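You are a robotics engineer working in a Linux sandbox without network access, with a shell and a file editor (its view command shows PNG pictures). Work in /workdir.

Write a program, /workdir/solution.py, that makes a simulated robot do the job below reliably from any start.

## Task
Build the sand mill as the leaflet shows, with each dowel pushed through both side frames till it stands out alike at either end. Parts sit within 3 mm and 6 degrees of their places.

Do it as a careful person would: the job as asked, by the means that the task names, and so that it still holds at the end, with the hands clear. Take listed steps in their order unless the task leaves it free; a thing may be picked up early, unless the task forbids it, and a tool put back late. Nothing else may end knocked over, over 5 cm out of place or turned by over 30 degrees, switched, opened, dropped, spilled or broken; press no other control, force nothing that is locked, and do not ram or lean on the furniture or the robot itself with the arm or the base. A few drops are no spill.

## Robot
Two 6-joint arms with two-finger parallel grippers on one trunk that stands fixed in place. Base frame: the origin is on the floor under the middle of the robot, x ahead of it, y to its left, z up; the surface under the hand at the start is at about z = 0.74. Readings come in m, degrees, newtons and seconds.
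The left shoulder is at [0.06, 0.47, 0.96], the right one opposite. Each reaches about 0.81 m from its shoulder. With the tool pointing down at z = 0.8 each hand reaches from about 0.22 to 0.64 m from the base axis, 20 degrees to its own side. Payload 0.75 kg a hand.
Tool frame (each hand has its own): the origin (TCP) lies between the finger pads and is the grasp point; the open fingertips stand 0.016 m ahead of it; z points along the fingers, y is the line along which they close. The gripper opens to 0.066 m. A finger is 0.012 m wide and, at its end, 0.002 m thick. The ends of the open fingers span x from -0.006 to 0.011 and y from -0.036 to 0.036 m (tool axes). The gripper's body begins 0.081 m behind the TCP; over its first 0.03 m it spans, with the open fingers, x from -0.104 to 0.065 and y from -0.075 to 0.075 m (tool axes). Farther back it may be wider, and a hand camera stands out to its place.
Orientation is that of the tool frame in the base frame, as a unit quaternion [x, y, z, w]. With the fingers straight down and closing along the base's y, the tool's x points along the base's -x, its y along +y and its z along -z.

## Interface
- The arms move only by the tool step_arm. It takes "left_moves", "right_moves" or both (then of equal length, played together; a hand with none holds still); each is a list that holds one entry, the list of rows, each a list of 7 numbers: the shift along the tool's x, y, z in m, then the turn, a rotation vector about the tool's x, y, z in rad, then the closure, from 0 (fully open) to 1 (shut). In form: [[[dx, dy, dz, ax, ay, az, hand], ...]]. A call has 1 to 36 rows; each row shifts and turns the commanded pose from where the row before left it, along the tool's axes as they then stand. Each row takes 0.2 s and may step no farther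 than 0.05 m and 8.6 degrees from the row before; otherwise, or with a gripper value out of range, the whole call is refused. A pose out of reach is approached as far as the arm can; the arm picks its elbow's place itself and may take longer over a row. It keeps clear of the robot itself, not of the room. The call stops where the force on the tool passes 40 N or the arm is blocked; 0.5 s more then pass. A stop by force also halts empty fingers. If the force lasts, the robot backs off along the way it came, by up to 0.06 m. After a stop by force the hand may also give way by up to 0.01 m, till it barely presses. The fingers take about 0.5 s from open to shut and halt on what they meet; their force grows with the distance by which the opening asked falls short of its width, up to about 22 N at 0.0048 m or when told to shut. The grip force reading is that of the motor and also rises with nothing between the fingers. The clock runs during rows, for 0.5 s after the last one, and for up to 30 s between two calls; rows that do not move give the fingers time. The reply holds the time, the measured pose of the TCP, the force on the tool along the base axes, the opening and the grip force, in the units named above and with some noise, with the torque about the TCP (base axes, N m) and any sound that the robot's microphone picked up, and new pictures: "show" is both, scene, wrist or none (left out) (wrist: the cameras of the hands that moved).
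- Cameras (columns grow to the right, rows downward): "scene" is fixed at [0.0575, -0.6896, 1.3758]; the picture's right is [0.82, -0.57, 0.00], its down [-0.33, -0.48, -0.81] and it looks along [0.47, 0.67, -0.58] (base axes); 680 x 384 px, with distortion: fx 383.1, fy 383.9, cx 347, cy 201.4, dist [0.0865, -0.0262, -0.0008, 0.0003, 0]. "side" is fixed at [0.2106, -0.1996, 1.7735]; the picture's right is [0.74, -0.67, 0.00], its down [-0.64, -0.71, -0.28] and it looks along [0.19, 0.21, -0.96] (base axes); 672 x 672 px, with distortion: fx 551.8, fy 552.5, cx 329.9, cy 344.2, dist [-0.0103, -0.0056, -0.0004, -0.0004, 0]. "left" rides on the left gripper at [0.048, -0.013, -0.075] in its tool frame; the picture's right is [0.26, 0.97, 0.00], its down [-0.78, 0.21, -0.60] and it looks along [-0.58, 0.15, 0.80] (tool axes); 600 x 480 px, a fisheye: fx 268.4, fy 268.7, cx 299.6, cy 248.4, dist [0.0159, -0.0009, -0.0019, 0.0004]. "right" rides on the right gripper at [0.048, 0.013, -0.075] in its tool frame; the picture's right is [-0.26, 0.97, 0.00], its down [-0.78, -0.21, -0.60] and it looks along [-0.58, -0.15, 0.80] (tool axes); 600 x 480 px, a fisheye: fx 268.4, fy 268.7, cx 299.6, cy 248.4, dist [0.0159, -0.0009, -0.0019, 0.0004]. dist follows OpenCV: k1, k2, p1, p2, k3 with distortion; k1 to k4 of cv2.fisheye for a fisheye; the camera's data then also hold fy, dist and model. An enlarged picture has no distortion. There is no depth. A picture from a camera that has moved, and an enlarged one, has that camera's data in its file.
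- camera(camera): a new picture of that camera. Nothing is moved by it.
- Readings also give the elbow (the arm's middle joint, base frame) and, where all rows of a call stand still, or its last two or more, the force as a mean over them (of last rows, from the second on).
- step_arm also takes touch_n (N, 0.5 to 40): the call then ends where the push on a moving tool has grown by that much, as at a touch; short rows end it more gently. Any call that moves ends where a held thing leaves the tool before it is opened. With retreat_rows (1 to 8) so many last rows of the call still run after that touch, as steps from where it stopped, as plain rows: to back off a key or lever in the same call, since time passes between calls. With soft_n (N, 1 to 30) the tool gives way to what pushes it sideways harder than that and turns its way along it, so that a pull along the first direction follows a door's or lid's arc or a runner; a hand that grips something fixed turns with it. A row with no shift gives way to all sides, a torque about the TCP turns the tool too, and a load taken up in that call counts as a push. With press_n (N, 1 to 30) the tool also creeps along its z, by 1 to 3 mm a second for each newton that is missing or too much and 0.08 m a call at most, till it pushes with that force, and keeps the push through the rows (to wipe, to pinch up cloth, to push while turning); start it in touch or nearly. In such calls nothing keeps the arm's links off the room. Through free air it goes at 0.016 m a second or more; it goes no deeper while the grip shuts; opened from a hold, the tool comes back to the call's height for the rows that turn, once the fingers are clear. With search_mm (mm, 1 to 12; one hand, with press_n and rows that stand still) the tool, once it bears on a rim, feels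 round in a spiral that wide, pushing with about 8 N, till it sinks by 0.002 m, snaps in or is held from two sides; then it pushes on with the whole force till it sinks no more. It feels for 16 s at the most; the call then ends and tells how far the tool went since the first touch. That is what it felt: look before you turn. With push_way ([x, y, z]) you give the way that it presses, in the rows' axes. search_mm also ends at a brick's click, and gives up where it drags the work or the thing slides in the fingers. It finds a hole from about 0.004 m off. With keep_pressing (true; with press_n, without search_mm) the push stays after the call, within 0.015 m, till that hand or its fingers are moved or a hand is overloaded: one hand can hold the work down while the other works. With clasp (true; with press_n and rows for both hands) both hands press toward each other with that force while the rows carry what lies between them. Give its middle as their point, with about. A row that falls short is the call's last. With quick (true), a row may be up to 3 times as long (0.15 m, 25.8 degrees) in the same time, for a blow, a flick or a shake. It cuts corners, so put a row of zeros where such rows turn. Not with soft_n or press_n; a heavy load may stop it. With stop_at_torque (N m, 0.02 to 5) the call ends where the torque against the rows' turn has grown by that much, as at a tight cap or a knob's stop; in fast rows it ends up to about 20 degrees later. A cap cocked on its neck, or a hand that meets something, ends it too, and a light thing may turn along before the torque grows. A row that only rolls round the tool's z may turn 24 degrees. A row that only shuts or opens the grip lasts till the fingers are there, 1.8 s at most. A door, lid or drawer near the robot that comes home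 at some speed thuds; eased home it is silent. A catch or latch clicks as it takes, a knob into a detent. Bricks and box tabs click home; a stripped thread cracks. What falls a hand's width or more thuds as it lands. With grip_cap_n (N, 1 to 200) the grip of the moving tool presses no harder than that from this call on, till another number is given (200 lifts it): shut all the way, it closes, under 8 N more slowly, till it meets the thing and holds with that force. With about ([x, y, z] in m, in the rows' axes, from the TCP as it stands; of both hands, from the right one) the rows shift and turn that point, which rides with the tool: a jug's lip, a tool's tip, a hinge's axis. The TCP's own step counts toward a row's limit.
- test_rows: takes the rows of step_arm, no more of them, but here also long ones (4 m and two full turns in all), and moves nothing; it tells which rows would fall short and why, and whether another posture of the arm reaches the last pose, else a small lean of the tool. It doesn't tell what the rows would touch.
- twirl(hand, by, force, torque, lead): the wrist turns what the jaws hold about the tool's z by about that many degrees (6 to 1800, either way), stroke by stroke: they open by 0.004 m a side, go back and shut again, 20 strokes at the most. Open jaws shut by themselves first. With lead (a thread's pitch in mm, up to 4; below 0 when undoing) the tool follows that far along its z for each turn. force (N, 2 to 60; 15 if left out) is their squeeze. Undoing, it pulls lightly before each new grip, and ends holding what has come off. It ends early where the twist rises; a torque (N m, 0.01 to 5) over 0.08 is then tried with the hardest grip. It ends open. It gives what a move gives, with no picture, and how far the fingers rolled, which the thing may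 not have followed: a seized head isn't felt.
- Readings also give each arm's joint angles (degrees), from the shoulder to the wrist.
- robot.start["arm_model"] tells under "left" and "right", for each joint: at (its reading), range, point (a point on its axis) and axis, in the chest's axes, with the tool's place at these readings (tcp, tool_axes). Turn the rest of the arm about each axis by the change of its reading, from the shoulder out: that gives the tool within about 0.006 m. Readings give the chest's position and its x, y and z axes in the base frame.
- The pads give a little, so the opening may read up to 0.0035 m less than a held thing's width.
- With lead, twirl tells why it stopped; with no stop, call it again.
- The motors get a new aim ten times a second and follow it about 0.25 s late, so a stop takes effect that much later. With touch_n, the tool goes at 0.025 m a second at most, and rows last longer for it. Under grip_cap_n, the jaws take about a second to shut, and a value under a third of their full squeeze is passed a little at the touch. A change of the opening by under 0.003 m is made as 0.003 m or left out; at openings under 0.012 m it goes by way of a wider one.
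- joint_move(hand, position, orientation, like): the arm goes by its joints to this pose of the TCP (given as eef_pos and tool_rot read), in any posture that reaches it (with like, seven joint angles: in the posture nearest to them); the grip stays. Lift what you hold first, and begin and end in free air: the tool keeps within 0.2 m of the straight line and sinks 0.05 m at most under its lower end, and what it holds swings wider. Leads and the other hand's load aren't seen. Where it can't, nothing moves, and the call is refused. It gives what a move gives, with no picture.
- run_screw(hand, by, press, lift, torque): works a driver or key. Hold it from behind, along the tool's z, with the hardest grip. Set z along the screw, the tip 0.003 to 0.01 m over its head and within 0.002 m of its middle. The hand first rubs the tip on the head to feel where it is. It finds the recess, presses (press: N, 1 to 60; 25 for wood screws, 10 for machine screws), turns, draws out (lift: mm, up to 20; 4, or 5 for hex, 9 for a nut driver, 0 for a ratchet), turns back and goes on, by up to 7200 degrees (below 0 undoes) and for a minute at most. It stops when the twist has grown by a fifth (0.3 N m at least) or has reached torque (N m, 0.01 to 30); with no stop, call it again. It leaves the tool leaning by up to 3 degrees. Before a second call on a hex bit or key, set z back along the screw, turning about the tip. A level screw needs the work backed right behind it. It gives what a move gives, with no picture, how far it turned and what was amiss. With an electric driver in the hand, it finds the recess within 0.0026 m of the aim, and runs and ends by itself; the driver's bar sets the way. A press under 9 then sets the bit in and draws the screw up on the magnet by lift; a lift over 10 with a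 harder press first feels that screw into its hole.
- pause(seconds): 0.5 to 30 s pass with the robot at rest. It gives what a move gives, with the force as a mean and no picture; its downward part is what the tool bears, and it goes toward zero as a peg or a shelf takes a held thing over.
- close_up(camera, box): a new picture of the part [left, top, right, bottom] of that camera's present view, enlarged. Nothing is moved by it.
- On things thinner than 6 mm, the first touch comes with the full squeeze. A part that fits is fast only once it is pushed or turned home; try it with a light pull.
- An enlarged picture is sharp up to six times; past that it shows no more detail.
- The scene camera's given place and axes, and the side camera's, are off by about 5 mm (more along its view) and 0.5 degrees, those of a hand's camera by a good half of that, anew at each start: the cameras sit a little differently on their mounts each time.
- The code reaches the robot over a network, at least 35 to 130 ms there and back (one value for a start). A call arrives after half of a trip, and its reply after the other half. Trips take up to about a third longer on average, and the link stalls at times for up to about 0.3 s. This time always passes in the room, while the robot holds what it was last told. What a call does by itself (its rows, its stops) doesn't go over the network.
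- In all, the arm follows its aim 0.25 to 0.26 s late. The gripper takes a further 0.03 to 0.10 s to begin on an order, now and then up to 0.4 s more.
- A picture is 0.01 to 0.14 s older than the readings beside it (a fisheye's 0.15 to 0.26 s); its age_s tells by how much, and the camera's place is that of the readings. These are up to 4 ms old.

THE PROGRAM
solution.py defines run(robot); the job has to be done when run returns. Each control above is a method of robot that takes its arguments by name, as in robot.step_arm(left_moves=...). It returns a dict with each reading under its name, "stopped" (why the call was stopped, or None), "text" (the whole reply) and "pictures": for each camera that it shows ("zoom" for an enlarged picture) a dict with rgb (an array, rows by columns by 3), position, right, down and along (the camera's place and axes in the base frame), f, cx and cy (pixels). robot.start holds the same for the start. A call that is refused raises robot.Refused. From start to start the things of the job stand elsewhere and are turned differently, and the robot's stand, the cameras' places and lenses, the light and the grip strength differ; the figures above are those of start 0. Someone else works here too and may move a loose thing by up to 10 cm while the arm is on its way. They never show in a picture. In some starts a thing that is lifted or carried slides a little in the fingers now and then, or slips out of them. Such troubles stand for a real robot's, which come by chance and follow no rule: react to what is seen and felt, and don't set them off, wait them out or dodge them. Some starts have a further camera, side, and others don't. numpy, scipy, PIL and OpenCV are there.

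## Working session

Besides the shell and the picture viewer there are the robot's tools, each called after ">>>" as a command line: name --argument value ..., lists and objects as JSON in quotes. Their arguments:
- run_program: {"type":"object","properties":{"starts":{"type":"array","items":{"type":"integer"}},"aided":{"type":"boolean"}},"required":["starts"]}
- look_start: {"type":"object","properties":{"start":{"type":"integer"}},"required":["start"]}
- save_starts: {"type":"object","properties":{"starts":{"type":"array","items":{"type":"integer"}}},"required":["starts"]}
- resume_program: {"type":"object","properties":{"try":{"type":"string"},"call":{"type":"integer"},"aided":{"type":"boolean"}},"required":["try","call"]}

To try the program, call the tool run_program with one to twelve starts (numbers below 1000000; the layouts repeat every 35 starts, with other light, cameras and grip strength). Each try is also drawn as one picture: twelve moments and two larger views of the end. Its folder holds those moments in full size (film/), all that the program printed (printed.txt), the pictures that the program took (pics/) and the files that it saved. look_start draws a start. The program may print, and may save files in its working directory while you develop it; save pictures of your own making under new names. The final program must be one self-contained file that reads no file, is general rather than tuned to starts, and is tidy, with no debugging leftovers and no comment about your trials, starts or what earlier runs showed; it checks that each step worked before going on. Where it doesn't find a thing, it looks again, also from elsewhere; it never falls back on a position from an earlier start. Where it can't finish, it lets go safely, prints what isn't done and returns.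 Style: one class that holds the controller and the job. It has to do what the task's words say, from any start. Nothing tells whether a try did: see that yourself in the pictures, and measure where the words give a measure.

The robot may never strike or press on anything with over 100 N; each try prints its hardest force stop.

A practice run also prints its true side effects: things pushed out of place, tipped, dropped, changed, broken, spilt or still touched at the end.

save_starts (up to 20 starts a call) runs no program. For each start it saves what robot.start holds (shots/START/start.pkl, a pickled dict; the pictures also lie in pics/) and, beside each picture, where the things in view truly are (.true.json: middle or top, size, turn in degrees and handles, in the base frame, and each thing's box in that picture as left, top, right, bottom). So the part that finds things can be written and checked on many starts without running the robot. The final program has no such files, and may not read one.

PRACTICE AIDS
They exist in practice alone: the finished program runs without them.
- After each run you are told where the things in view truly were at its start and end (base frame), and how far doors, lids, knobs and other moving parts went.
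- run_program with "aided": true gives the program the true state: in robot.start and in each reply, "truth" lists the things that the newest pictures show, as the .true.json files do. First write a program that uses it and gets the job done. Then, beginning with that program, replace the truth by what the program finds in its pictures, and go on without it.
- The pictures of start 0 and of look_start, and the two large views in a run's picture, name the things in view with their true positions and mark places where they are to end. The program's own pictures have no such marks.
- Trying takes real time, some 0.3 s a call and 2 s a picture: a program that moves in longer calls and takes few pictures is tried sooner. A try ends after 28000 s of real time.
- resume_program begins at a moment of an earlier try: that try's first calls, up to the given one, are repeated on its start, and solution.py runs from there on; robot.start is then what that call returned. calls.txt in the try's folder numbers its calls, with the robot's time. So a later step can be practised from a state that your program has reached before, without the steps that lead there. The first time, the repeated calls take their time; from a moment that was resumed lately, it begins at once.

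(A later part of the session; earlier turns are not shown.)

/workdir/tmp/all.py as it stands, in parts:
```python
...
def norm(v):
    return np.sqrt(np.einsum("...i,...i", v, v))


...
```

```bash
cd /workdir; ls runs/071_start1000; grep -rl "truly" runs/071_start1000 | head; cat runs/071_start1001/printed.txt; head -3 runs/071_start1000/calls.txt; md5sum solution.py runs/071_start1000/solution.py
```

```text
calls.txt
film
film.png
pics
printed.txt
solution.py
runs/071_start1000/solution.py
Setback: the tray isn't where it was
Setback: the fingers missed the tray
The sand mill is built.
1 0.8 s joint_move
2 3.6 s step_arm
3 4.4 s joint_move
101cb0f15eca0a24aaa3a36a55a1d740  solution.py
101cb0f15eca0a24aaa3a36a55a1d740  runs/071_start1000/solution.py
```

View /workdir/runs/071_start1001/film.png

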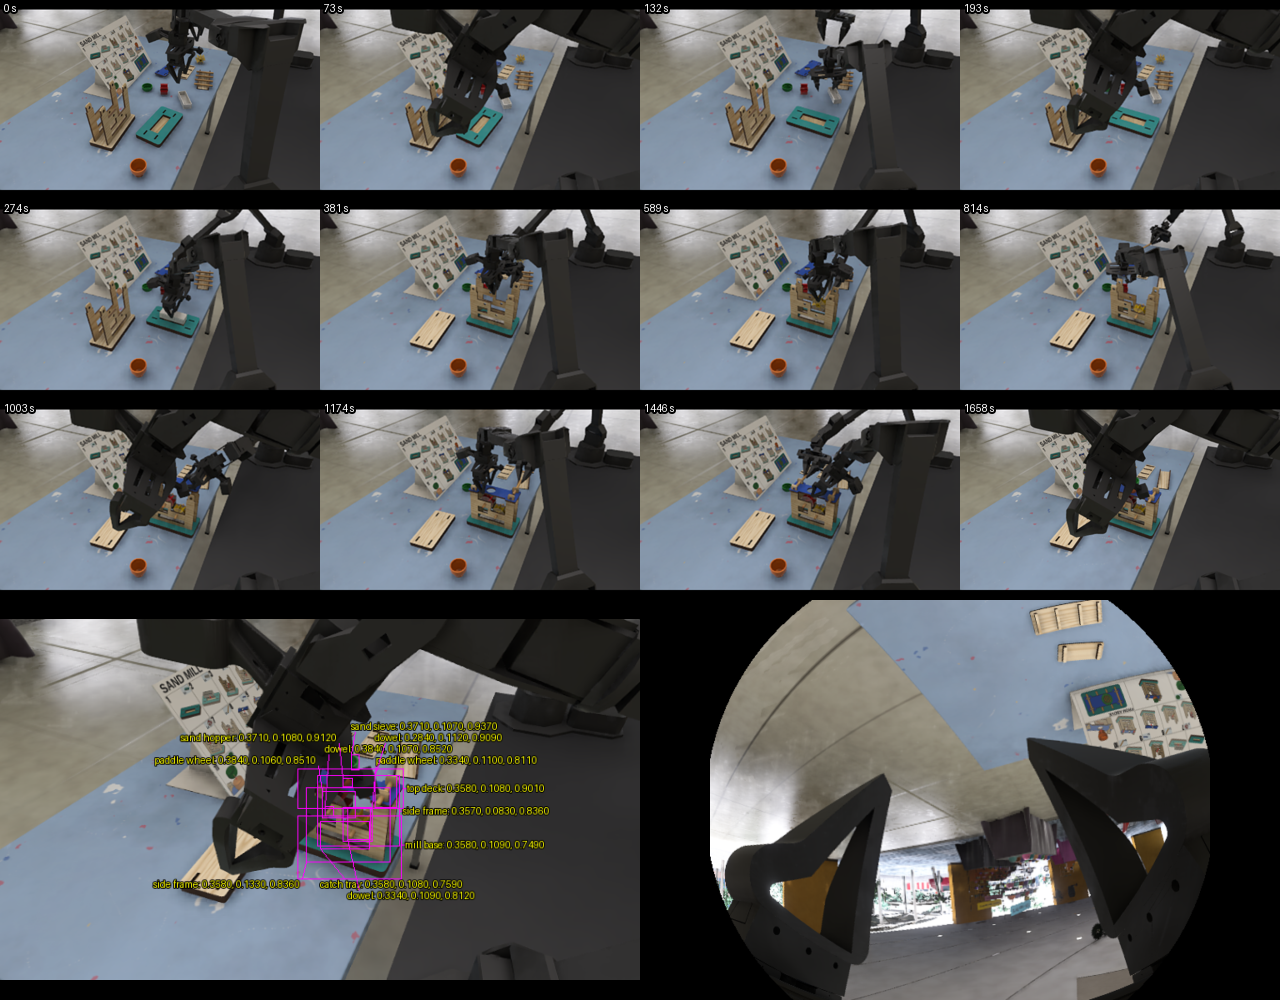

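```bash
cd /workdir && mkdir -p tmp/ends && cat > tmp/ends/071.txt <<'E'
1000: mill base middle [0.412, -0.081, 0.749], turned -15.0 degrees; catch tray middle [0.411, -0.081, 0.759], turned 165.0 degrees; side frame middle [0.405, -0.105, 0.836], turned -15.0 degrees; side frame middle [0.418, -0.057, 0.836], turned -15.0 degrees; paddle wheel middle [0.434, -0.088, 0.811], turned -15.0 degrees; paddle wheel middle [0.386, -0.076, 0.851], turned -15.0 degrees; dowel middle [0.435, -0.086, 0.812], turned -15.0 degrees; dowel middle [0.386, -0.075, 0.852], turned -15.0 degrees; dowel middle [0.482, -0.102, 0.909], turned 164.0 degrees; dowel middle [0.34, -0.062, 0.909], turned -15.0 degrees; top deck middle [0.411, -0.081, 0.901], turned -15.0 degrees; sand hopper middle [0.397, -0.077, 0.912], turned 3.0 degrees; sand sieve middle [0.397, -0.078, 0.937], turned -1.0 degrees
1001: mill base middle [0.358, 0.109, 0.749], turned -1.0 degrees; catch tray middle [0.358, 0.108, 0.759], turned -1.0 degrees; side frame middle [0.357, 0.083, 0.836], turned 179.0 degrees; side frame middle [0.358, 0.133, 0.836], turned 179.0 degrees; paddle wheel middle [0.334, 0.11, 0.811], turned -2.0 degrees; paddle wheel middle [0.384, 0.106, 0.851], turned -2.0 degrees; dowel middle [0.334, 0.109, 0.812], turned 178.0 degrees; dowel middle [0.384, 0.107, 0.852], turned 178.0 degrees; dowel middle [0.284, 0.112, 0.909], turned 178.0 degrees; dowel middle [0.432, 0.107, 0.909], turned 179.0 degrees; top deck middle [0.358, 0.108, 0.901], turned 179.0 degrees; sand hopper middle [0.371, 0.108, 0.912], turned 73.0 degrees; sand sieve middle [0.371, 0.107, 0.937], turned 101.0 degrees
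1002: mill base middle [0.32, -0.027, 0.749], turned -166.0 degrees; catch tray middle [0.321, -0.028, 0.759], turned -166.0 degrees; side frame middle [0.326, -0.052, 0.836], turned 14.0 degrees; side frame middle [0.314, -0.003, 0.836], turned 14.0 degrees; paddle wheel middle [0.344, -0.022, 0.811], turned 14.0 degrees; paddle wheel middle [0.295, -0.032, 0.851], turned 15.0 degrees; dowel middle [0.343, -0.021, 0.812], turned -166.0 degrees; dowel middle [0.295, -0.034, 0.852], turned 15.0 degrees; dowel middle [0.392, -0.009, 0.909], turned -166.0 degrees; dowel middle [0.248, -0.045, 0.909], turned 15.0 degrees; top deck middle [0.32, -0.028, 0.901], turned 14.0 degrees; sand hopper middle [0.306, -0.031, 0.912], turned -42.0 degrees; sand sieve middle [0.306, -0.032, 0.937], turned 0.0 degrees
1003: mill base middle [0.368, -0.07, 0.749], turned -14.0 degrees; catch tray middle [0.368, -0.071, 0.759], turned -14.0 degrees; side frame middle [0.362, -0.094, 0.836], turned -14.0 degrees; side frame middle [0.374, -0.046, 0.836], turned -14.0 degrees; paddle wheel middle [0.391, -0.077, 0.811], turned -14.0 degrees; paddle wheel middle [0.343, -0.066, 0.851], turned -14.0 degrees; dowel middle [0.392, -0.076, 0.812], turned 166.0 degrees; dowel middle [0.343, -0.065, 0.852], turned -14.0 degrees; dowel middle [0.44, -0.089, 0.909], turned 166.0 degrees; dowel middle [0.296, -0.054, 0.909], turned -14.0 degrees; top deck middle [0.369, -0.07, 0.901], turned -14.0 degrees; sand hopper middle [0.356, -0.066, 0.912], turned 33.0 degrees; sand sieve middle [0.356, -0.066, 0.937], turned -73.0 degrees
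1004: mill base middle [0.371, 0.084, 0.749], turned -1.0 degrees; catch tray middle [0.371, 0.084, 0.759], turned 179.0 degrees; side frame middle [0.371, 0.059, 0.836], turned -1.0 degrees; side frame middle [0.371, 0.109, 0.836], turned -1.0 degrees; paddle wheel middle [0.395, 0.085, 0.811], turned -1.0 degrees; paddle wheel middle [0.345, 0.086, 0.851], turned 179.0 degrees; dowel middle [0.395, 0.084, 0.812], turned 179.0 degrees; dowel middle [0.345, 0.084, 0.852], turned 179.0 degrees; dowel middle [0.445, 0.084, 0.909], turned -1.0 degrees; dowel middle [0.297, 0.083, 0.909], turned 179.0 degrees; top deck middle [0.371, 0.084, 0.901], turned -1.0 degrees; sand hopper middle [0.358, 0.084, 0.912], turned -62.0 degrees; sand sieve middle [0.358, 0.084, 0.937], turned 148.0 degrees
1005: mill base middle [0.373, 0.094, 0.749], turned -150.0 degrees; catch tray middle [0.373, 0.093, 0.759], turned -150.0 degrees; side frame middle [0.385, 0.072, 0.836], turned 30.0 degrees; side frame middle [0.361, 0.116, 0.836], turned 30.0 degrees; paddle wheel middle [0.393, 0.107, 0.811], turned -150.0 degrees; paddle wheel middle [0.35, 0.083, 0.851], turned 30.0 degrees; dowel middle [0.393, 0.107, 0.812], turned -150.0 degrees; dowel middle [0.35, 0.082, 0.852], turned -150.0 degrees; dowel middle [0.437, 0.131, 0.909], turned 30.0 degrees; dowel middle [0.309, 0.057, 0.909], turned -150.0 degrees; top deck middle [0.373, 0.094, 0.901], turned 30.0 degrees; sand hopper middle [0.361, 0.087, 0.912], turned 82.0 degrees; sand sieve middle [0.361, 0.087, 0.937], turned -58.0 degrees
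1006: mill base middle [0.296, -0.056, 0.749], turned -14.0 degrees; catch tray middle [0.296, -0.057, 0.759], turned -14.0 degrees; side frame middle [0.29, -0.08, 0.836], turned -14.0 degrees; side frame middle [0.302, -0.032, 0.836], turned -14.0 degrees; paddle wheel middle [0.319, -0.063, 0.811], turned 166.0 degrees; paddle wheel middle [0.27, -0.052, 0.851], turned 166.0 degrees; dowel middle [0.319, -0.062, 0.812], turned -14.0 degrees; dowel middle [0.271, -0.051, 0.852], turned -14.0 degrees; dowel middle [0.368, -0.072, 0.909], turned 167.0 degrees; dowel middle [0.224, -0.038, 0.909], turned -14.0 degrees; top deck middle [0.296, -0.056, 0.901], turned -14.0 degrees; sand hopper middle [0.283, -0.052, 0.912], turned 139.0 degrees; sand sieve middle [0.282, -0.053, 0.937], turned -66.0 degrees
1007: mill base middle [0.306, -0.032, 0.749], turned 0.0 degrees; catch tray middle [0.306, -0.032, 0.759], turned 180.0 degrees; side frame middle [0.306, -0.057, 0.836], turned 0.0 degrees; side frame middle [0.306, -0.007, 0.836], turned 0.0 degrees; paddle wheel middle [0.33, -0.033, 0.811], turned 180.0 degrees; paddle wheel middle [0.28, -0.033, 0.851], turned 180.0 degrees; dowel middle [0.33, -0.031, 0.812], turned 180.0 degrees; dowel middle [0.28, -0.032, 0.852], turned 180.0 degrees; dowel middle [0.38, -0.034, 0.909], turned 180.0 degrees; dowel middle [0.232, -0.031, 0.909], turned 0.0 degrees; top deck middle [0.306, -0.032, 0.901], turned 0.0 degrees; sand hopper middle [0.292, -0.031, 0.912], turned 155.0 degrees; sand sieve middle [0.292, -0.03, 0.937], turned -169.0 degrees
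E
cat > dev/ends.py <<'E'
"""ends.py FILE: true end poses (pasted from the reply) in the base's axes, as offsets from their places"""
import sys,re,numpy as np
for line in open(sys.argv[1]):
    if not line.strip(): continue
    tag=line.split(':')[0]
    P=[(n.strip(),np.array(eval(c))*1e3,float(t)) for n,c,t in re.findall(r'([a-z ]+) middle (\[[^\]]*\]), turned (-?[\d.]+)',line)]
    o=next(p for p in P if p[0]=='mill base')[1];yaw=next(p for p in P if p[0]=='mill base')[2]
    fr=[p[2] for p in P if p[0]=='side frame']
    if np.cos(np.radians(fr[0]-yaw))<0: yaw+=180
    c,s=np.cos(np.radians(yaw)),np.sin(np.radians(yaw));R=np.array([[c,s,0],[-s,c,0],[0,0,1]])
    places={'catch tray':[(0,0,10.5)],'side frame':[(0,25,87),(0,-25,87)],'paddle wheel':[(24,0,63),(-26,0,103)],'dowel':[(24,0,63),(-26,0,103),(74,0,160.8),(-74,0,160.8)],'top deck':[(0,0,152)],'sand hopper':[(-14,0,163)],'sand sieve':[(-14,0,188)]}
    out=[];n=0
    for name,p,t in P:
        if name in places:
            d=R@(p-o)-np.array(places[name]);d=d[np.linalg.norm(d,axis=1).argmin()];n+=1
            out.append(f"{name.split()[-1][:5]} {np.linalg.norm(d):.1f}({d[1]:+.1f})")
    print(tag,n,'same' if len(fr)==2 and np.cos(np.radians(fr[0]-fr[1]))>.99 else 'FRAMES?',*out)
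E
python3 dev/ends.py tmp/ends/071.txt
```

```text
1000 12 same tray 1.1(-0.3) frame 0.5(+0.0) frame 0.5(-0.3) wheel 1.7(-1.1) wheel 2.2(-1.9) dowel 1.2(+1.1) dowel 1.1(-0.9) dowel 2.5(-2.2) dowel 1.0(-0.3) deck 1.0(-0.3) hoppe 1.5(-0.0) sieve 1.6(-1.0)
1001 12 same tray 1.1(+1.0) frame 1.2(+1.0) frame 1.1(+1.0) wheel 1.2(-0.6) wheel 2.7(+2.5) dowel 0.4(+0.4) dowel 1.5(+1.5) dowel 1.9(-1.7) dowel 1.1(+0.7) deck 1.0(+1.0) hoppe 1.3(+0.8) sieve 2.0(+1.8)
1002 12 same tray 1.5(-1.2) frame 0.7(-0.7) frame 0.3(-0.3) wheel 1.5(-1.0) wheel 1.6(+1.2) dowel 0.3(+0.3) dowel 0.7(-0.7) dowel 0.8(+0.0) dowel 0.8(-0.0) deck 1.0(-1.0) hoppe 0.7(-0.5) sieve 1.7(-1.5)
1003 12 same tray 1.1(-1.0) frame 0.3(+0.3) frame 0.3(-0.3) wheel 1.6(-1.2) wheel 2.5(-2.2) dowel 0.7(-0.0) dowel 1.3(-1.2) dowel 1.4(-1.0) dowel 2.1(-1.9) deck 1.0(+0.2) hoppe 1.7(+1.0) sieve 1.7(+1.0)
1004 12 same tray 0.5(+0.0) frame 0.4(+0.0) frame 0.4(-0.0) wheel 1.7(+1.4) wheel 1.8(+1.5) dowel 0.4(+0.4) dowel 0.5(-0.5) dowel 1.5(+1.3) dowel 2.4(-2.3) deck 0.0(+0.0) hoppe 1.0(-0.2) sieve 1.0(-0.2)
1005 12 same tray 1.1(-0.9) frame 0.6(-0.1) frame 0.6(+0.1) wheel 1.6(+1.3) wheel 2.3(+2.0) dowel 1.3(+1.3) dowel 1.1(+1.1) dowel 0.8(+0.0) dowel 0.8(-0.0) deck 0.0(+0.0) hoppe 0.1(-0.1) sieve 0.1(-0.1)
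1006 12 same tray 1.1(-1.0) frame 0.3(+0.3) frame 0.3(-0.3) wheel 1.6(-1.2) wheel 2.6(-2.4) dowel 0.3(-0.3) dowel 1.3(-1.2) dowel 2.1(+1.9) dowel 0.8(+0.0) deck 0.0(+0.0) hoppe 0.8(+0.7) sieve 0.6(-0.5)
1007 12 same tray 0.5(+0.0) frame 0.0(+0.0) frame 0.0(+0.0) wheel 1.4(-1.0) wheel 1.4(-1.0) dowel 1.0(+1.0) dowel 0.0(+0.0) dowel 2.2(-2.0) dowel 1.3(+1.0) deck 0.0(+0.0) hoppe 1.0(+1.0) sieve 2.0(+2.0)
```

```bash
cd /workdir && for d in runs/067_* runs/069_*; do echo $d; grep -a "STATUS" $d/log.txt | tail -1 | cut -c1-420; grep -a "TRUTH" $d/log.txt | tail -1 | cut -c1-420; done
```

```text
runs/067_start91
[1152 1675s] STATUS deck [  0.2  -0.7 140.5] frame 1 [  0.1 -25.    0.2] lean 0.2 frame 2 [ 0.1 25.1  0.3] lean 0.3 hopper [-14.1  -0.2 132.4] sieve [-14.   -1.  169.5] yellow [23.8  1.  55.1] red [-25.8  -0.4  94.9] dowel 1 [-74.   -1.4 152. ] dowel 2 [ 74.3  -0.2 151.8] dowel 3 [-25.7  -0.9  94.1] dowel 4 [24.1 -0.8 54.1] tray [ -0.7   2.  -11.1]
[1153 1675s] TRUTH frame [  0. -25.  78.] t0 frame [ 0. 25. 78.] t0 wheel [-23.   2.  53.] wheel [26.  1. 93.] dowel [-24.   1.  54.] dowel [26.  1. 94.] dowel [-74.   0. 151.] dowel [ 74.   1. 151.]  deck [  0.   0. 143.] opper [ 15.   0. 154.] sieve [ 15.   1. 179.]
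runs/067_start92
[981 1387s] STATUS deck [  0.6   0.5 140.4] frame 1 [ 0.2 25.2  0.1] lean -0.1 frame 2 [  0.1 -25.    0.3] lean -0.3 hopper [-12.8   0.5 132.5] sieve [-12.9  -0.2 169.5] yellow [23.9 -1.2 55.3] red [-25.8  -1.3  94.6] dowel 2 [ 74.4   0.3 152. ] dowel 3 [-25.8   0.2  94.1] dowel 4 [24.2  0.3 54.2] tray [  0.1   1.4 -11.4] dowel 1 [-74.    1.4 151.9]
[982 1387s] TRUTH frame [-1. 25. 78.] t0 frame [ -0. -25.  78.] t0 wheel [24.  2. 53.] wheel [-26.   2.  93.] dowel [24. -0. 54.] dowel [-26.  -0.  94.] dowel [ 73.  -0. 151.] dowel [-74.   0. 151.]  deck [  0.   0. 143.] opper [-14.  -0. 154.] sieve [-14.  -0. 179.]
runs/067_start93
[1160 1736s] STATUS deck [ -0.3  -0.3 140.5] frame 1 [-0.1 24.9  0.2] lean 0.2 frame 2 [  0.  -25.1   0.2] lean -0.0 hopper [-14.7  -0.6 132.4] red [-25.8   2.8  95.2] dowel 1 [-74.3  -0.1 151.7] dowel 2 [ 73.9   0.7 151.9] dowel 3 [-25.9   0.3  94. ] dowel 4 [23.8  0.1 54.1] tray [ -0.4   0.2 -11.9] yellow [23.6  2.6 54.7] sieve [-14.6   0.2 169.5]
[1161 1736s] TRUTH frame [  1. -24.  78.] t0 frame [ 1. 25. 78.] t0 wheel [24. -1. 53.] wheel [-25.  -1.  93.] dowel [25. -0. 54.] dowel [-26.   1.  94.] dowel [ 75.   1. 151.] dowel [-73.   0. 151.]  deck [  0.   0. 143.] opper [-14.   1. 154.] sieve [-14.   1. 179.]
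runs/067_start94
[1147 1568s] STATUS deck [  0.2  -0.2 140.2] frame 1 [-0.1 25.2  0. ] lean 0.0 frame 2 [ -0.  -25.    0.2] lean -0.1 hopper [-13.8  -0.  132.1] sieve [-13.5  -0.5 169.1] yellow [23.9 -0.5 54.4] red [-25.5  -3.   94.5] dowel 1 [-74.   -0.3 151.8] dowel 2 [ 74.2  -0.9 151.8] dowel 3 [-25.9  -0.1  94. ] dowel 4 [23.9  0.3 54.1] tray [  0.5  -0.6 -12.2]
[1148 1568s] TRUTH frame [  0. -25.  78.] t0 frame [ 1. 25. 78.] t0 wheel [24.  1. 53.] wheel [-26.   2.  93.] dowel [24.  0. 54.] dowel [-26.  -0.  94.] dowel [ 74.  -1. 151.] dowel [-74.  -0. 151.]  deck [  0.   0. 143.] opper [-14.  -0. 154.] sieve [-13.  -1. 179.]
runs/067_start95
[1153 1653s] STATUS deck [  0.   -0.3 140.1] frame 1 [-0.1 25.1  0.1] lean 0.1 frame 2 [ -0.1 -25.1   0.1] lean -0.1 hopper [-14.   -0.7 131.9] sieve [-13.5  -0.3 168.8] yellow [23.8 -1.1 55.1] dowel 1 [23.8  0.5 54. ] dowel 2 [-26.   -0.7  93.9] dowel 3 [ 73.8  -0.1 152.1] dowel 4 [-74.3  -0.2 151.6] tray [  0.   -0.7 -11.7] red [-25.9  -1.1  94.4]
[1154 1653s] TRUTH frame [ 1. 25. 78.] t0 frame [  0. -25.  78.] t0 wheel [-23.  -1.  53.] wheel [26. -0. 93.] dowel [-24.   1.  54.] dowel [26.  1. 94.] dowel [-74.   0. 151.] dowel [ 75.  -1. 151.]  deck [  0.   0. 143.] opper [ 14.   0. 154.] sieve [ 14.   0. 179.]
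runs/067_start96
[1629 2226s] STATUS frame 1 [  0.  -25.1   0.3] lean -0.1 frame 2 [ 0.3 25.   0.3] lean 0.1 red [-25.8  -1.2  93.7] dowel 1 [-73.9   0.3 152. ] dowel 2 [ 74.3  -1.  151.9] dowel 3 [-25.7  -1.3  94.2] dowel 4 [24.   0.3 54.2] tray [ -0.6   0.3 -11.6] yellow [24.1 -1.7 55.1] deck [  0.5  -0.5 140.7]
[1630 2226s] TRUTH frame [ -1. -25.  78.] t0 frame [ 1. 25. 78.] t0 wheel [-24.   1.  53.] wheel [26.  1. 93.] dowel [-24.  -1.  54.] dowel [26.  1. 94.] dowel [-74.   1. 151.] dowel [ 74.  -1. 151.]  deck [ -0.   0. 143.]
runs/067_start97
[1201 1593s] STATUS deck [ -0.1  -0.6 140.5] frame 1 [ 0.  24.9  0.2] lean 0.2 frame 2 [  0.  -25.2   0.3] lean 0.0 hopper [-14.   -0.3 132.5] sieve [-14.6   0.6 169.5] yellow [24.1  2.2 55.1] red [-26.2   2.4  94.2] dowel 2 [ 73.9  -0.9 152. ] dowel 3 [-25.9   0.4  94.2] tray [ -0.1  -0.3 -12.4] dowel 4 [24.1  1.1 54.3] dowel 1 [-74.1  -1.1 151.8]
[1202 1593s] TRUTH frame [  1. -25.  78.] t0 frame [ 0. 24. 78.] t0 wheel [24. -0. 53.] wheel [-25.  -2.  93.] dowel [24.  1. 54.] dowel [-26.  -1.  94.] dowel [ 74.  -0. 151.] dowel [-74.  -2. 151.]  deck [  0.  -1. 143.] opper [-14.  -0. 154.] sieve [-14.   1. 179.]
runs/067_start98
[1230 1859s] STATUS deck [  0.1   0.4 140.4] frame 1 [ 0.2 25.1  0. ] lean -0.0 frame 2 [ -0.1 -24.9   0.2] lean -0.3 hopper [-14.   -0.1 132.6] sieve [-13.7  -0.2 169.4] yellow [23.8 -3.9 54.8] red [-26.2  -1.4  94.4] dowel 1 [24.  -0.7 54. ] dowel 2 [-26.2  -0.9  94. ] dowel 3 [ 73.9   1.9 151.9] dowel 4 [-74.4   1.4 151.7] tray [  0.6  -0.2 -11.9]
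[1231 1859s] TRUTH frame [ 0. 26. 78.] t0 frame [  0. -25.  78.] t0 wheel [-24.  -0.  53.] wheel [26. -0. 93.] dowel [-24.   1.  54.] dowel [25.  2. 94.] dowel [-74.  -0. 151.] dowel [ 74.  -1. 151.]  deck [ -0.   1. 143.] opper [ 14.   1. 154.] sieve [ 13.   1. 179.]
runs/069_start100
[1090 1588s] STATUS frame 1 [ -0.1 -25.    0.2] lean -0.1 frame 2 [ 0.  25.1  0.1] lean -0.0 hopper [-14.4   0.2 132.1] sieve [-15.4   0.9 169.1] yellow [24.4 -3.2 54.5] red [-26.3  -2.9  94.7] dowel 1 [24.  -0.3 54. ] dowel 2 [-25.9  -0.1  94.1] dowel 3 [ 74.1   0.5 151.8] dowel 4 [-74.2   0.5 151.9] tray [  0.6   0.8 -10.9] deck [  0.    0.2 140.4]
[1091 1588s] TRUTH frame [ -1. -25.  78.] t0 frame [-1. 25. 78.] t0 wheel [23.  1. 53.] wheel [-26.   1.  93.] dowel [23.  0. 54.] dowel [-26.   0.  94.] dowel [ 74.   0. 151.] dowel [-75.   1. 151.]  deck [  0.   0. 143.] opper [-15.   0. 154.] sieve [-16.   1. 179.]
runs/069_start101
[1018 1416s] STATUS deck [ -0.5  -0.6 140.5] frame 1 [-0.  25.1  0.2] lean 0.2 frame 2 [ -0.1 -25.1   0.2] lean 0.1 hopper [-14.2  -0.6 131.9] sieve [-14.2   0.4 169.4] yellow [23.3 -3.1 54.9] red [-26.6  -1.9  94.3] dowel 1 [23.9 -0.6 54.2] dowel 2 [-26.1  -1.1  94.1] dowel 3 [ 74.   -0.2 151.9] dowel 4 [-74.   -0.1 151.7] tray [  0.2  -0.2 -11.6]
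[1019 1416s] TRUTH frame [-0. 26. 78.] t0 frame [ -0. -25.  78.] t0 wheel [-24.  -1.  53.] wheel [26. -1. 93.] dowel [-24.   1.  54.] dowel [26.  1. 94.] dowel [-74.   0. 151.] dowel [ 73.  -0. 151.]  deck [  0.   1. 143.] opper [ 14.   0. 154.] sieve [ 14.  -1. 179.]
runs/069_start102
[1083 1426s] STATUS deck [ -0.7   0.  140.2] frame 1 [-0.2 24.9  0.2] lean 0.2 frame 2 [ -0.1 -25.1   0.1] lean 0.1 hopper [-15.3   0.1 132.1] sieve [-16.    0.2 169.2] yellow [23.4  1.4 53.5] red [-26.4   0.7  94.1] dowel 1 [-74.2  -0.6 151.6] dowel 2 [ 73.7  -2.2 152.1] dowel 3 [-26.2  -0.3  94. ] dowel 4 [23.9  0.5 54.2] tray [  0.7   0.2 -12.2]
[1084 1426s] TRUTH frame [ -1. -24.  78.] t0 frame [-1. 25. 78.] t0 wheel [23. -1. 53.] wheel [-27.  -1.  93.] dowel [23.  1. 54.] dowel [-26.  -0.  94.] dowel [ 73.  -1. 151.] dowel [-75.  -0. 151.]  deck [ -1.   1. 143.] opper [-16.   0. 154.] sieve [-16.   1. 179.]
runs/069_start104
[1154 1749s] STATUS deck [ -0.4   0.6 140.6] frame 1 [ -0.2 -25.    0.3] lean -0.2 frame 2 [-0.1 25.1  0.1] lean -0.1 hopper [-14.7   1.  132.5] sieve [-14.8   1.5 169.5] yellow [24.  -2.4 55.2] red [-26.3  -0.2  94.2] dowel 1 [23.9  0.1 54.2] dowel 3 [ 73.8  -0.4 152. ] dowel 4 [-74.3   1.2 151.8] tray [  0.3  -1.4 -11.4] dowel 2 [-26.1   0.6  94. ]
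[1155 1749s] TRUTH frame [  0. -25.  78.] t0 frame [ 0. 25. 78.] t0 wheel [24.  1. 53.] wheel [-26.   2.  93.] dowel [24.  0. 54.] dowel [-26.   0.  94.] dowel [ 74.  -2. 151.] dowel [-74.   1. 151.]  deck [  0.   0. 143.] opper [-14.   0. 154.] sieve [-14.   1. 179.]
runs/069_start105
[1078 1529s] STATUS deck [  0.    0.1 140.6] frame 1 [  0.2 -25.    0.3] lean 0.0 frame 2 [ 0.2 25.1  0.3] lean -0.0 hopper [-13.7  -0.4 132.6] sieve [-13.7  -0.2 169.7] yellow [24.2 -3.5 54.8] red [-25.8  -3.3  93.8] dowel 1 [24.1  0.4 54.2] dowel 2 [-25.7   0.5  94.1] dowel 4 [-73.8   0.6 152.1] tray [ -0.4   1.9 -11.1] dowel 3 [ 74.4  -0.3 151.8]
[1079 1529s] TRUTH frame [  0. -25.  78.] t0 frame [ 1. 25. 78.] t0 wheel [-24.  -1.  53.] wheel [26. -2. 93.] dowel [-24.  -0.  54.] dowel [26. -1. 94.] dowel [-73.   1. 151.] dowel [ 74.  -1. 151.]  deck [  0.   0. 143.] opper [ 14.   1. 154.] sieve [ 14.  -0. 179.]
runs/069_start106
[999 1404s] STATUS deck [ -0.   -0.2 140.4] frame 1 [ 0.  25.   0.2] lean -0.1 frame 2 [ -0.1 -25.    0.2] lean -0.2 hopper [-14.2  -0.1 132. ] sieve [-14.8  -1.  169.2] yellow [23.6 -2.8 53.5] dowel 1 [24.  -1.3 54.1] dowel 2 [-26.   -0.6  94. ] dowel 3 [ 73.7   0.7 152. ] dowel 4 [-74.2   0.9 151.6] tray [  1.1   0.1 -11.9] red [-26.3  -1.3  94.9]
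[1000 1404s] TRUTH frame [ -0. -25.  78.] t0 frame [-1. 25. 78.] t0 wheel [24.  1. 53.] wheel [-26.   1.  93.] dowel [24. -1. 54.] dowel [-26.  -0.  94.] dowel [ 74.   1. 151.] dowel [-74.   0. 151.]  deck [  0.  -0. 143.] opper [-15.  -0. 154.] sieve [-15.  -1. 179.]
runs/069_start107
[1822 2569s] STATUS deck [ -0.   -0.3 140.5] frame 1 [ 0.1 25.3  0.2] lean 0.2 frame 2 [ -0.1 -24.9   0.4] lean 0.0 hopper [-14.   -0.2 132.4] sieve [-14.8   0.3 169.3] yellow [23.7 -4.3 54.6] red [-26.3  -3.1  94.9] dowel 1 [-74.1   0.7 151.9] dowel 2 [ 74.   -1.4 152. ] dowel 3 [-25.9   1.1  94.2] dowel 4 [23.9 -0.9 54.2] tray [  0.6  -0.6 -11.9]
[1823 2569s] TRUTH frame [  0. -24.  78.] t0 frame [ 1. 25. 78.] t0 wheel [24.  0. 53.] wheel [-26.   3.  93.] dowel [25. -1. 54.] dowel [-26.   2.  94.] dowel [ 74.  -1. 151.] dowel [-73.   1. 151.]  deck [  1.   0. 143.] opper [-13.   1. 154.] sieve [-14.   1. 179.]
runs/069_start99
[1012 1410s] STATUS deck [  0.3   0.5 140.5] frame 1 [ -0.1 -25.    0.1] lean -0.1 frame 2 [ 0.  25.   0.2] lean 0.0 hopper [-14.    1.  131.9] sieve [-13.3   0.1 169.2] yellow [24.2  1.3 54.6] red [-26.3   1.6  94.5] dowel 1 [-74.1  -0.8 151.9] dowel 2 [ 74.1   0.8 151.8] dowel 3 [-26.   -1.4  94. ] dowel 4 [24.   0.  54.1] tray [ -0.1   1.4 -11.7]
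[1013 1410s] TRUTH frame [  0. -25.  78.] t0 frame [ 0. 25. 78.] t0 wheel [-24.   2.  53.] wheel [26.  2. 93.] dowel [-24.   0.  54.] dowel [26.  2. 94.] dowel [-74.  -1. 151.] dowel [ 74.   1. 151.]  deck [  0.   0. 143.] opper [ 14.  -1. 154.] sieve [ 13.   0. 179.]
```

>>> run_program --starts '[1008,1009,1010,1011,1012,1013,1014,1015]'

```text
start 1008: the program ran to its end; ended at 1910 s after 1242 calls; force stops 0; side effects: none; picture: runs/072_start1008/film.png
truly, at the start (base frame, m): mill base middle [0.486, 0.05, 0.749], turned -83.0 degrees; catch tray middle [0.287, -0.001, 0.753], turned -66.0 degrees; side frame middle [0.545, 0.275, 0.836], turned -121.0 degrees; side frame middle [0.499, 0.303, 0.836], turned -121.0 degrees; paddle wheel middle [0.384, -0.142, 0.768], turned -3.0 degrees; paddle wheel middle [0.29, -0.114, 0.768], turned -25.0 degrees; dowel middle [0.278, -0.195, 0.755], turned -89.0 degrees; dowel middle [0.279, -0.239, 0.755], turned -89.0 degrees; dowel middle [0.279, -0.283, 0.755], turned -89.0 degrees; dowel middle [0.28, -0.327, 0.755], turned -89.0 degrees; top deck middle [0.52, -0.245, 0.755], turned -98.0 degrees; sand hopper middle [0.378, 0.291, 0.762], turned 73.0 degrees; sand sieve middle [0.273, 0.387, 0.75], turned 41.0 degrees; frame rack middle [0.522, 0.289, 0.749], turned -121.0 degrees; dowel rest middle [0.279, -0.26, 0.748], turned -89.0 degrees; wheel cradle middle [0.405, -0.27, 0.745], turned -90.0 degrees
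truly, at the end (base frame, m): mill base middle [0.386, 0.118, 0.749], turned 150.0 degrees; catch tray middle [0.385, 0.118, 0.759], turned 150.0 degrees; side frame middle [0.373, 0.097, 0.836], turned -30.0 degrees; side frame middle [0.399, 0.14, 0.836], turned -30.0 degrees; paddle wheel middle [0.408, 0.108, 0.811], turned -30.0 degrees; paddle wheel middle [0.365, 0.133, 0.851], turned 150.0 degrees; dowel middle [0.407, 0.106, 0.812], turned 150.0 degrees; dowel middle [0.363, 0.131, 0.852], turned 150.0 degrees; dowel middle [0.45, 0.081, 0.909], turned 150.0 degrees; dowel middle [0.323, 0.156, 0.909], turned 150.0 degrees; top deck middle [0.386, 0.118, 0.901], turned -30.0 degrees; sand hopper middle [0.375, 0.125, 0.912], turned -51.0 degrees; sand sieve middle [0.374, 0.125, 0.937], turned -130.0 degrees
Setback: the tray didn't go in
The sand mill is built.

start 1009: the program ran to its end; ended at 1434 s after 1051 calls; force stops 0; side effects: none; picture: runs/072_start1009/film.png
truly, at the start (base frame, m): mill base middle [0.545, 0.152, 0.749], turned 42.0 degrees; catch tray middle [0.35, 0.253, 0.753], turned 15.0 degrees; side frame middle [0.622, 0.388, 0.836], turned -112.0 degrees; side frame middle [0.572, 0.408, 0.836], turned -112.0 degrees; paddle wheel middle [0.586, -0.009, 0.769], turned 16.0 degrees; paddle wheel middle [0.47, -0.291, 0.768], turned -116.0 degrees; dowel middle [0.344, -0.039, 0.755], turned -94.0 degrees; dowel middle [0.341, -0.083, 0.755], turned -94.0 degrees; dowel middle [0.339, -0.127, 0.755], turned -94.0 degrees; dowel middle [0.336, -0.17, 0.755], turned -94.0 degrees; top deck middle [0.612, -0.182, 0.755], turned -100.0 degrees; sand hopper middle [0.323, 0.368, 0.762], turned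 -177.0 degrees; sand sieve middle [0.429, 0.359, 0.75], turned -78.0 degrees; dowel rest middle [0.34, -0.104, 0.748], turned -94.0 degrees; wheel cradle middle [0.451, -0.11, 0.745], turned -92.0 degrees; deck rest middle [0.612, -0.182, 0.746], turned -100.0 degrees
truly, at the end (base frame, m): mill base middle [0.374, 0.109, 0.749], turned 0.0 degrees; catch tray middle [0.374, 0.109, 0.759], turned 180.0 degrees; side frame middle [0.374, 0.084, 0.836], turned -180.0 degrees; side frame middle [0.374, 0.134, 0.836], turned -180.0 degrees; paddle wheel middle [0.35, 0.11, 0.811], turned 180.0 degrees; paddle wheel middle [0.4, 0.111, 0.851], turned 180.0 degrees; dowel middle [0.35, 0.109, 0.812], turned 180.0 degrees; dowel middle [0.4, 0.11, 0.852], turned -180.0 degrees; dowel middle [0.3, 0.109, 0.909], turned -180.0 degrees; dowel middle [0.448, 0.109, 0.909], turned 180.0 degrees; top deck middle [0.373, 0.109, 0.901], turned -180.0 degrees; sand hopper middle [0.387, 0.109, 0.912], turned -52.0 degrees; sand sieve middle [0.388, 0.11, 0.937], turned -54.0 degrees
Setback: the left arm fell short
The sand mill is built.

start 1010: the program ran to its end; ended at 1658 s after 1102 calls; force stops 0; side effects: none; picture: runs/072_start1010/film.png
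truly, at the start (base frame, m): mill base middle [0.483, 0.105, 0.749], turned 87.0 degrees; catch tray middle [0.335, 0.516, 0.753], turned 98.0 degrees; side frame middle [0.616, 0.377, 0.836], turned -106.0 degrees; side frame middle [0.564, 0.393, 0.836], turned -106.0 degrees; paddle wheel middle [0.591, -0.237, 0.768], turned -1.0 degrees; paddle wheel middle [0.529, -0.064, 0.768], turned -75.0 degrees; dowel middle [0.35, -0.155, 0.755], turned -97.0 degrees; dowel middle [0.345, -0.199, 0.755], turned -97.0 degrees; dowel middle [0.339, -0.242, 0.755], turned -97.0 degrees; dowel middle [0.333, -0.286, 0.755], turned -97.0 degrees; top deck middle [0.688, -0.145, 0.755], turned -82.0 degrees; sand hopper middle [0.403, 0.296, 0.762], turned 148.0 degrees; sand sieve middle [0.448, 0.561, 0.75], turned 140.0 degrees; wheel cradle middle [0.455, -0.17, 0.745], turned -90.0 degrees; dowel rest middle [0.342, -0.22, 0.748], turned -97.0 degrees; frame rack middle [0.59, 0.385, 0.749], turned -106.0 degrees
truly, at the end (base frame, m): mill base middle [0.365, 0.089, 0.749], turned 1.0 degrees; catch tray middle [0.365, 0.089, 0.759], turned -179.0 degrees; side frame middle [0.365, 0.064, 0.836], turned 1.0 degrees; side frame middle [0.365, 0.114, 0.836], turned 1.0 degrees; paddle wheel middle [0.389, 0.09, 0.811], turned -179.0 degrees; paddle wheel middle [0.339, 0.09, 0.851], turned 1.0 degrees; dowel middle [0.389, 0.089, 0.812], turned -179.0 degrees; dowel middle [0.339, 0.088, 0.852], turned -179.0 degrees; dowel middle [0.439, 0.089, 0.909], turned -179.0 degrees; dowel middle [0.291, 0.088, 0.909], turned -179.0 degrees; top deck middle [0.365, 0.089, 0.901], turned 1.0 degrees; sand hopper middle [0.351, 0.089, 0.912], turned 69.0 degrees; sand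 sieve middle [0.35, 0.088, 0.937], turned 36.0 degrees
Setback: the deck has slipped
Setback: the deck isn't where it was
The sand mill is built.

start 1011: the program ran to its end; ended at 1527 s after 1099 calls; force stops 0; side effects: none; picture: runs/072_start1011/film.png
truly, at the start (base frame, m): mill base middle [0.491, 0.161, 0.749], turned -143.0 degrees; catch tray middle [0.263, 0.095, 0.753], turned -74.0 degrees; side frame middle [0.59, 0.427, 0.836], turned -105.0 degrees; side frame middle [0.537, 0.44, 0.836], turned -105.0 degrees; paddle wheel middle [0.602, -0.017, 0.768], turned 177.0 degrees; paddle wheel middle [0.488, -0.265, 0.768], turned 5.0 degrees; dowel middle [0.309, -0.115, 0.755], turned -89.0 degrees; dowel middle [0.31, -0.159, 0.755], turned -89.0 degrees; dowel middle [0.311, -0.203, 0.755], turned -89.0 degrees; dowel middle [0.312, -0.247, 0.755], turned -89.0 degrees; top deck middle [0.499, -0.067, 0.755], turned -93.0 degrees; sand hopper middle [0.274, 0.427, 0.762], turned -31.0 degrees; sand sieve middle [0.327, 0.304, 0.75], turned -16.0 degrees; wheel cradle middle [0.405, -0.12, 0.745], turned -90.0 degrees; dowel rest middle [0.31, -0.18, 0.748], turned -89.0 degrees; deck rest middle [0.499, -0.067, 0.746], turned -93.0 degrees
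truly, at the end (base frame, m): mill base middle [0.43, 0.138, 0.749], turned 179.0 degrees; catch tray middle [0.43, 0.139, 0.759], turned -1.0 degrees; side frame middle [0.43, 0.113, 0.836], turned -1.0 degrees; side frame middle [0.43, 0.163, 0.836], turned -1.0 degrees; paddle wheel middle [0.454, 0.139, 0.811], turned 179.0 degrees; paddle wheel middle [0.404, 0.14, 0.851], turned 179.0 degrees; dowel middle [0.454, 0.139, 0.812], turned 179.0 degrees; dowel middle [0.404, 0.139, 0.852], turned 179.0 degrees; dowel middle [0.504, 0.135, 0.909], turned 179.0 degrees; dowel middle [0.356, 0.14, 0.909], turned 179.0 degrees; top deck middle [0.43, 0.138, 0.901], turned -1.0 degrees; sand hopper middle [0.416, 0.138, 0.912], turned 34.0 degrees; sand sieve middle [0.416, 0.139, 0.937], turned 178.0 degrees
The sand mill is built.

start 1012: the program ran to its end; ended at 1435 s after 1009 calls; force stops 0; side effects: none; picture: runs/072_start1012/film.png
truly, at the start (base frame, m): mill base middle [0.409, -0.062, 0.749], turned -18.0 degrees; catch tray middle [0.36, 0.304, 0.753], turned -71.0 degrees; side frame middle [0.508, 0.253, 0.836], turned -95.0 degrees; side frame middle [0.454, 0.258, 0.836], turned -95.0 degrees; paddle wheel middle [0.296, 0.106, 0.768], turned 1.0 degrees; paddle wheel middle [0.35, -0.426, 0.768], turned -95.0 degrees; dowel middle [0.274, -0.222, 0.755], turned -87.0 degrees; dowel middle [0.276, -0.266, 0.755], turned -87.0 degrees; dowel middle [0.278, -0.31, 0.755], turned -87.0 degrees; dowel middle [0.28, -0.354, 0.755], turned -87.0 degrees; top deck middle [0.506, -0.259, 0.755], turned -85.0 degrees; sand hopper middle [0.26, 0.218, 0.762], turned -140.0 degrees; sand sieve middle [0.704, 0.286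, 0.75], turned 80.0 degrees; wheel cradle middle [0.405, -0.27, 0.745], turned -90.0 degrees; dowel rest middle [0.277, -0.288, 0.748], turned -87.0 degrees; deck rest middle [0.506, -0.259, 0.746], turned -85.0 degrees
truly, at the end (base frame, m): mill base middle [0.41, -0.065, 0.749], turned -18.0 degrees; catch tray middle [0.41, -0.065, 0.759], turned -18.0 degrees; side frame middle [0.403, -0.089, 0.836], turned -18.0 degrees; side frame middle [0.418, -0.041, 0.836], turned -18.0 degrees; paddle wheel middle [0.433, -0.072, 0.811], turned 162.0 degrees; paddle wheel middle [0.385, -0.059, 0.851], turned -17.0 degrees; dowel middle [0.433, -0.072, 0.812], turned -18.0 degrees; dowel middle [0.385, -0.058, 0.852], turned -17.0 degrees; dowel middle [0.481, -0.086, 0.909], turned 162.0 degrees; dowel middle [0.34, -0.043, 0.909], turned -18.0 degrees; top deck middle [0.41, -0.065, 0.901], turned -18.0 degrees; sand hopper middle [0.397, -0.061, 0.912], turned -62.0 degrees; sand sieve middle [0.398, -0.061, 0.937], turned 43.0 degrees
The sand mill is built.

start 1013: the program ran to its end; ended at 1955 s after 1315 calls; force stops 0; side effects: none; picture: runs/072_start1013/film.png
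truly, at the start (base frame, m): mill base middle [0.541, 0.109, 0.749], turned 3.0 degrees; catch tray middle [0.342, 0.062, 0.753], turned -35.0 degrees; side frame middle [0.624, 0.32, 0.836], turned -89.0 degrees; side frame middle [0.57, 0.319, 0.836], turned -89.0 degrees; paddle wheel middle [0.44, -0.257, 0.772], turned 174.0 degrees; paddle wheel middle [0.539, -0.061, 0.768], turned -73.0 degrees; dowel middle [0.323, -0.141, 0.755], turned -82.0 degrees; dowel middle [0.329, -0.185, 0.755], turned -82.0 degrees; dowel middle [0.335, -0.228, 0.755], turned -82.0 degrees; dowel middle [0.341, -0.272, 0.755], turned -82.0 degrees; top deck middle [0.564, -0.223, 0.755], turned -93.0 degrees; sand hopper middle [0.424, 0.415, 0.762], turned 119.0 degrees; sand sieve middle [0.421, -0.046, 0.75], turned 107.0 degrees; dowel rest middle [0.332, -0.206, 0.748], turned -82.0 degrees; wheel cradle middle [0.459, -0.258, 0.745], turned -97.0 degrees; deck rest middle [0.564, -0.223, 0.746], turned -93.0 degrees
truly, at the end (base frame, m): mill base middle [0.398, 0.17, 0.749], turned 150.0 degrees; catch tray middle [0.399, 0.17, 0.759], turned -30.0 degrees; side frame middle [0.386, 0.149, 0.836], turned -30.0 degrees; side frame middle [0.41, 0.192, 0.836], turned -30.0 degrees; paddle wheel middle [0.42, 0.16, 0.811], turned -30.0 degrees; paddle wheel middle [0.375, 0.182, 0.851], turned -30.0 degrees; dowel middle [0.419, 0.159, 0.812], turned -30.0 degrees; dowel middle [0.375, 0.183, 0.852], turned 150.0 degrees; dowel middle [0.462, 0.133, 0.909], turned 150.0 degrees; dowel middle [0.334, 0.208, 0.909], turned -30.0 degrees; top deck middle [0.398, 0.171, 0.901], turned -30.0 degrees; sand hopper middle [0.386, 0.178, 0.912], turned 64.0 degrees; sand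 sieve middle [0.387, 0.178, 0.937], turned 161.0 degrees
Setback: the yellow wheel didn't go in
Setback: the yellow wheel didn't go in
The sand mill is built.

start 1014: the program ran to its end; ended at 1722 s after 1147 calls; force stops 0; side effects: none; picture: runs/072_start1014/film.png
truly, at the start (base frame, m): mill base middle [0.419, 0.143, 0.749], turned -85.0 degrees; catch tray middle [0.273, 0.196, 0.753], turned 106.0 degrees; side frame middle [0.569, 0.386, 0.836], turned -104.0 degrees; side frame middle [0.517, 0.4, 0.836], turned -104.0 degrees; paddle wheel middle [0.256, -0.245, 0.768], turned -54.0 degrees; paddle wheel middle [0.424, -0.008, 0.768], turned 178.0 degrees; dowel middle [0.302, -0.011, 0.755], turned -94.0 degrees; dowel middle [0.299, -0.055, 0.755], turned -94.0 degrees; dowel middle [0.297, -0.099, 0.755], turned -94.0 degrees; dowel middle [0.294, -0.143, 0.755], turned -94.0 degrees; top deck middle [0.544, -0.064, 0.755], turned -86.0 degrees; sand hopper middle [0.324, 0.315, 0.762], turned -74.0 degrees; sand sieve middle [0.346, 0.522, 0.75], turned 172.0 degrees; dowel rest middle [0.298, -0.076, 0.748], turned -94.0 degrees; wheel cradle middle [0.405, -0.17, 0.745], turned -90.0 degrees; frame rack middle [0.543, 0.393, 0.749], turned -104.0 degrees
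truly, at the end (base frame, m): mill base middle [0.419, 0.158, 0.749], turned -30.0 degrees; catch tray middle [0.419, 0.158, 0.759], turned -30.0 degrees; side frame middle [0.406, 0.137, 0.836], turned -30.0 degrees; side frame middle [0.431, 0.18, 0.836], turned -30.0 degrees; paddle wheel middle [0.44, 0.147, 0.811], turned -30.0 degrees; paddle wheel middle [0.397, 0.173, 0.851], turned -30.0 degrees; dowel middle [0.439, 0.146, 0.812], turned -30.0 degrees; dowel middle [0.396, 0.171, 0.852], turned 150.0 degrees; dowel middle [0.482, 0.12, 0.909], turned -30.0 degrees; dowel middle [0.355, 0.196, 0.909], turned 151.0 degrees; top deck middle [0.418, 0.158, 0.901], turned -30.0 degrees; sand hopper middle [0.407, 0.165, 0.912], turned -79.0 degrees; sand sieve middle [0.406, 0.166, 0.937], turned 98.0 degrees
Setback: the arm stopped in row 6 (left hand): the held thing left the tool; the commanded pose is now the measured one
The sand mill is built.

start 1015: the program ran to its end; ended at 1320 s after 962 calls; force stops 0; side effects: none; picture: runs/072_start1015/film.png
truly, at the start (base frame, m): mill base middle [0.388, 0.029, 0.749], turned 15.0 degrees; catch tray middle [0.372, 0.173, 0.753], turned -7.0 degrees; side frame middle [0.589, 0.322, 0.836], turned -87.0 degrees; side frame middle [0.535, 0.319, 0.836], turned -87.0 degrees; paddle wheel middle [0.666, -0.186, 0.768], turned 56.0 degrees; paddle wheel middle [0.37, -0.406, 0.768], turned 6.0 degrees; dowel middle [0.342, -0.143, 0.755], turned -88.0 degrees; dowel middle [0.343, -0.187, 0.755], turned -88.0 degrees; dowel middle [0.345, -0.231, 0.755], turned -88.0 degrees; dowel middle [0.346, -0.275, 0.755], turned -88.0 degrees; top deck middle [0.558, -0.233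, 0.755], turned -95.0 degrees; sand hopper middle [0.441, 0.264, 0.762], turned -77.0 degrees; sand sieve middle [0.67, 0.255, 0.75], turned -85.0 degrees; dowel rest middle [0.344, -0.209, 0.748], turned -88.0 degrees; wheel cradle middle [0.455, -0.22, 0.745], turned -90.0 degrees; deck rest middle [0.558, -0.233, 0.746], turned -95.0 degrees
truly, at the end (base frame, m): mill base middle [0.37, -0.046, 0.749], turned 0.0 degrees; catch tray middle [0.369, -0.046, 0.759], turned 180.0 degrees; side frame middle [0.369, -0.071, 0.836], turned 0.0 degrees; side frame middle [0.37, -0.021, 0.836], turned 0.0 degrees; paddle wheel middle [0.394, -0.047, 0.811], turned -180.0 degrees; paddle wheel middle [0.344, -0.047, 0.851], turned 180.0 degrees; dowel middle [0.394, -0.045, 0.812], turned 0.0 degrees; dowel middle [0.344, -0.046, 0.852], turned 180.0 degrees; dowel middle [0.443, -0.046, 0.909], turned 0.0 degrees; dowel middle [0.296, -0.046, 0.909], turned 0.0 degrees; top deck middle [0.37, -0.046, 0.901], turned 0.0 degrees; sand hopper middle [0.356, -0.046, 0.912], turned -7.0 degrees; sand sieve middle [0.356, -0.046, 0.937], turned -165.0 degrees
The sand mill is built.
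```

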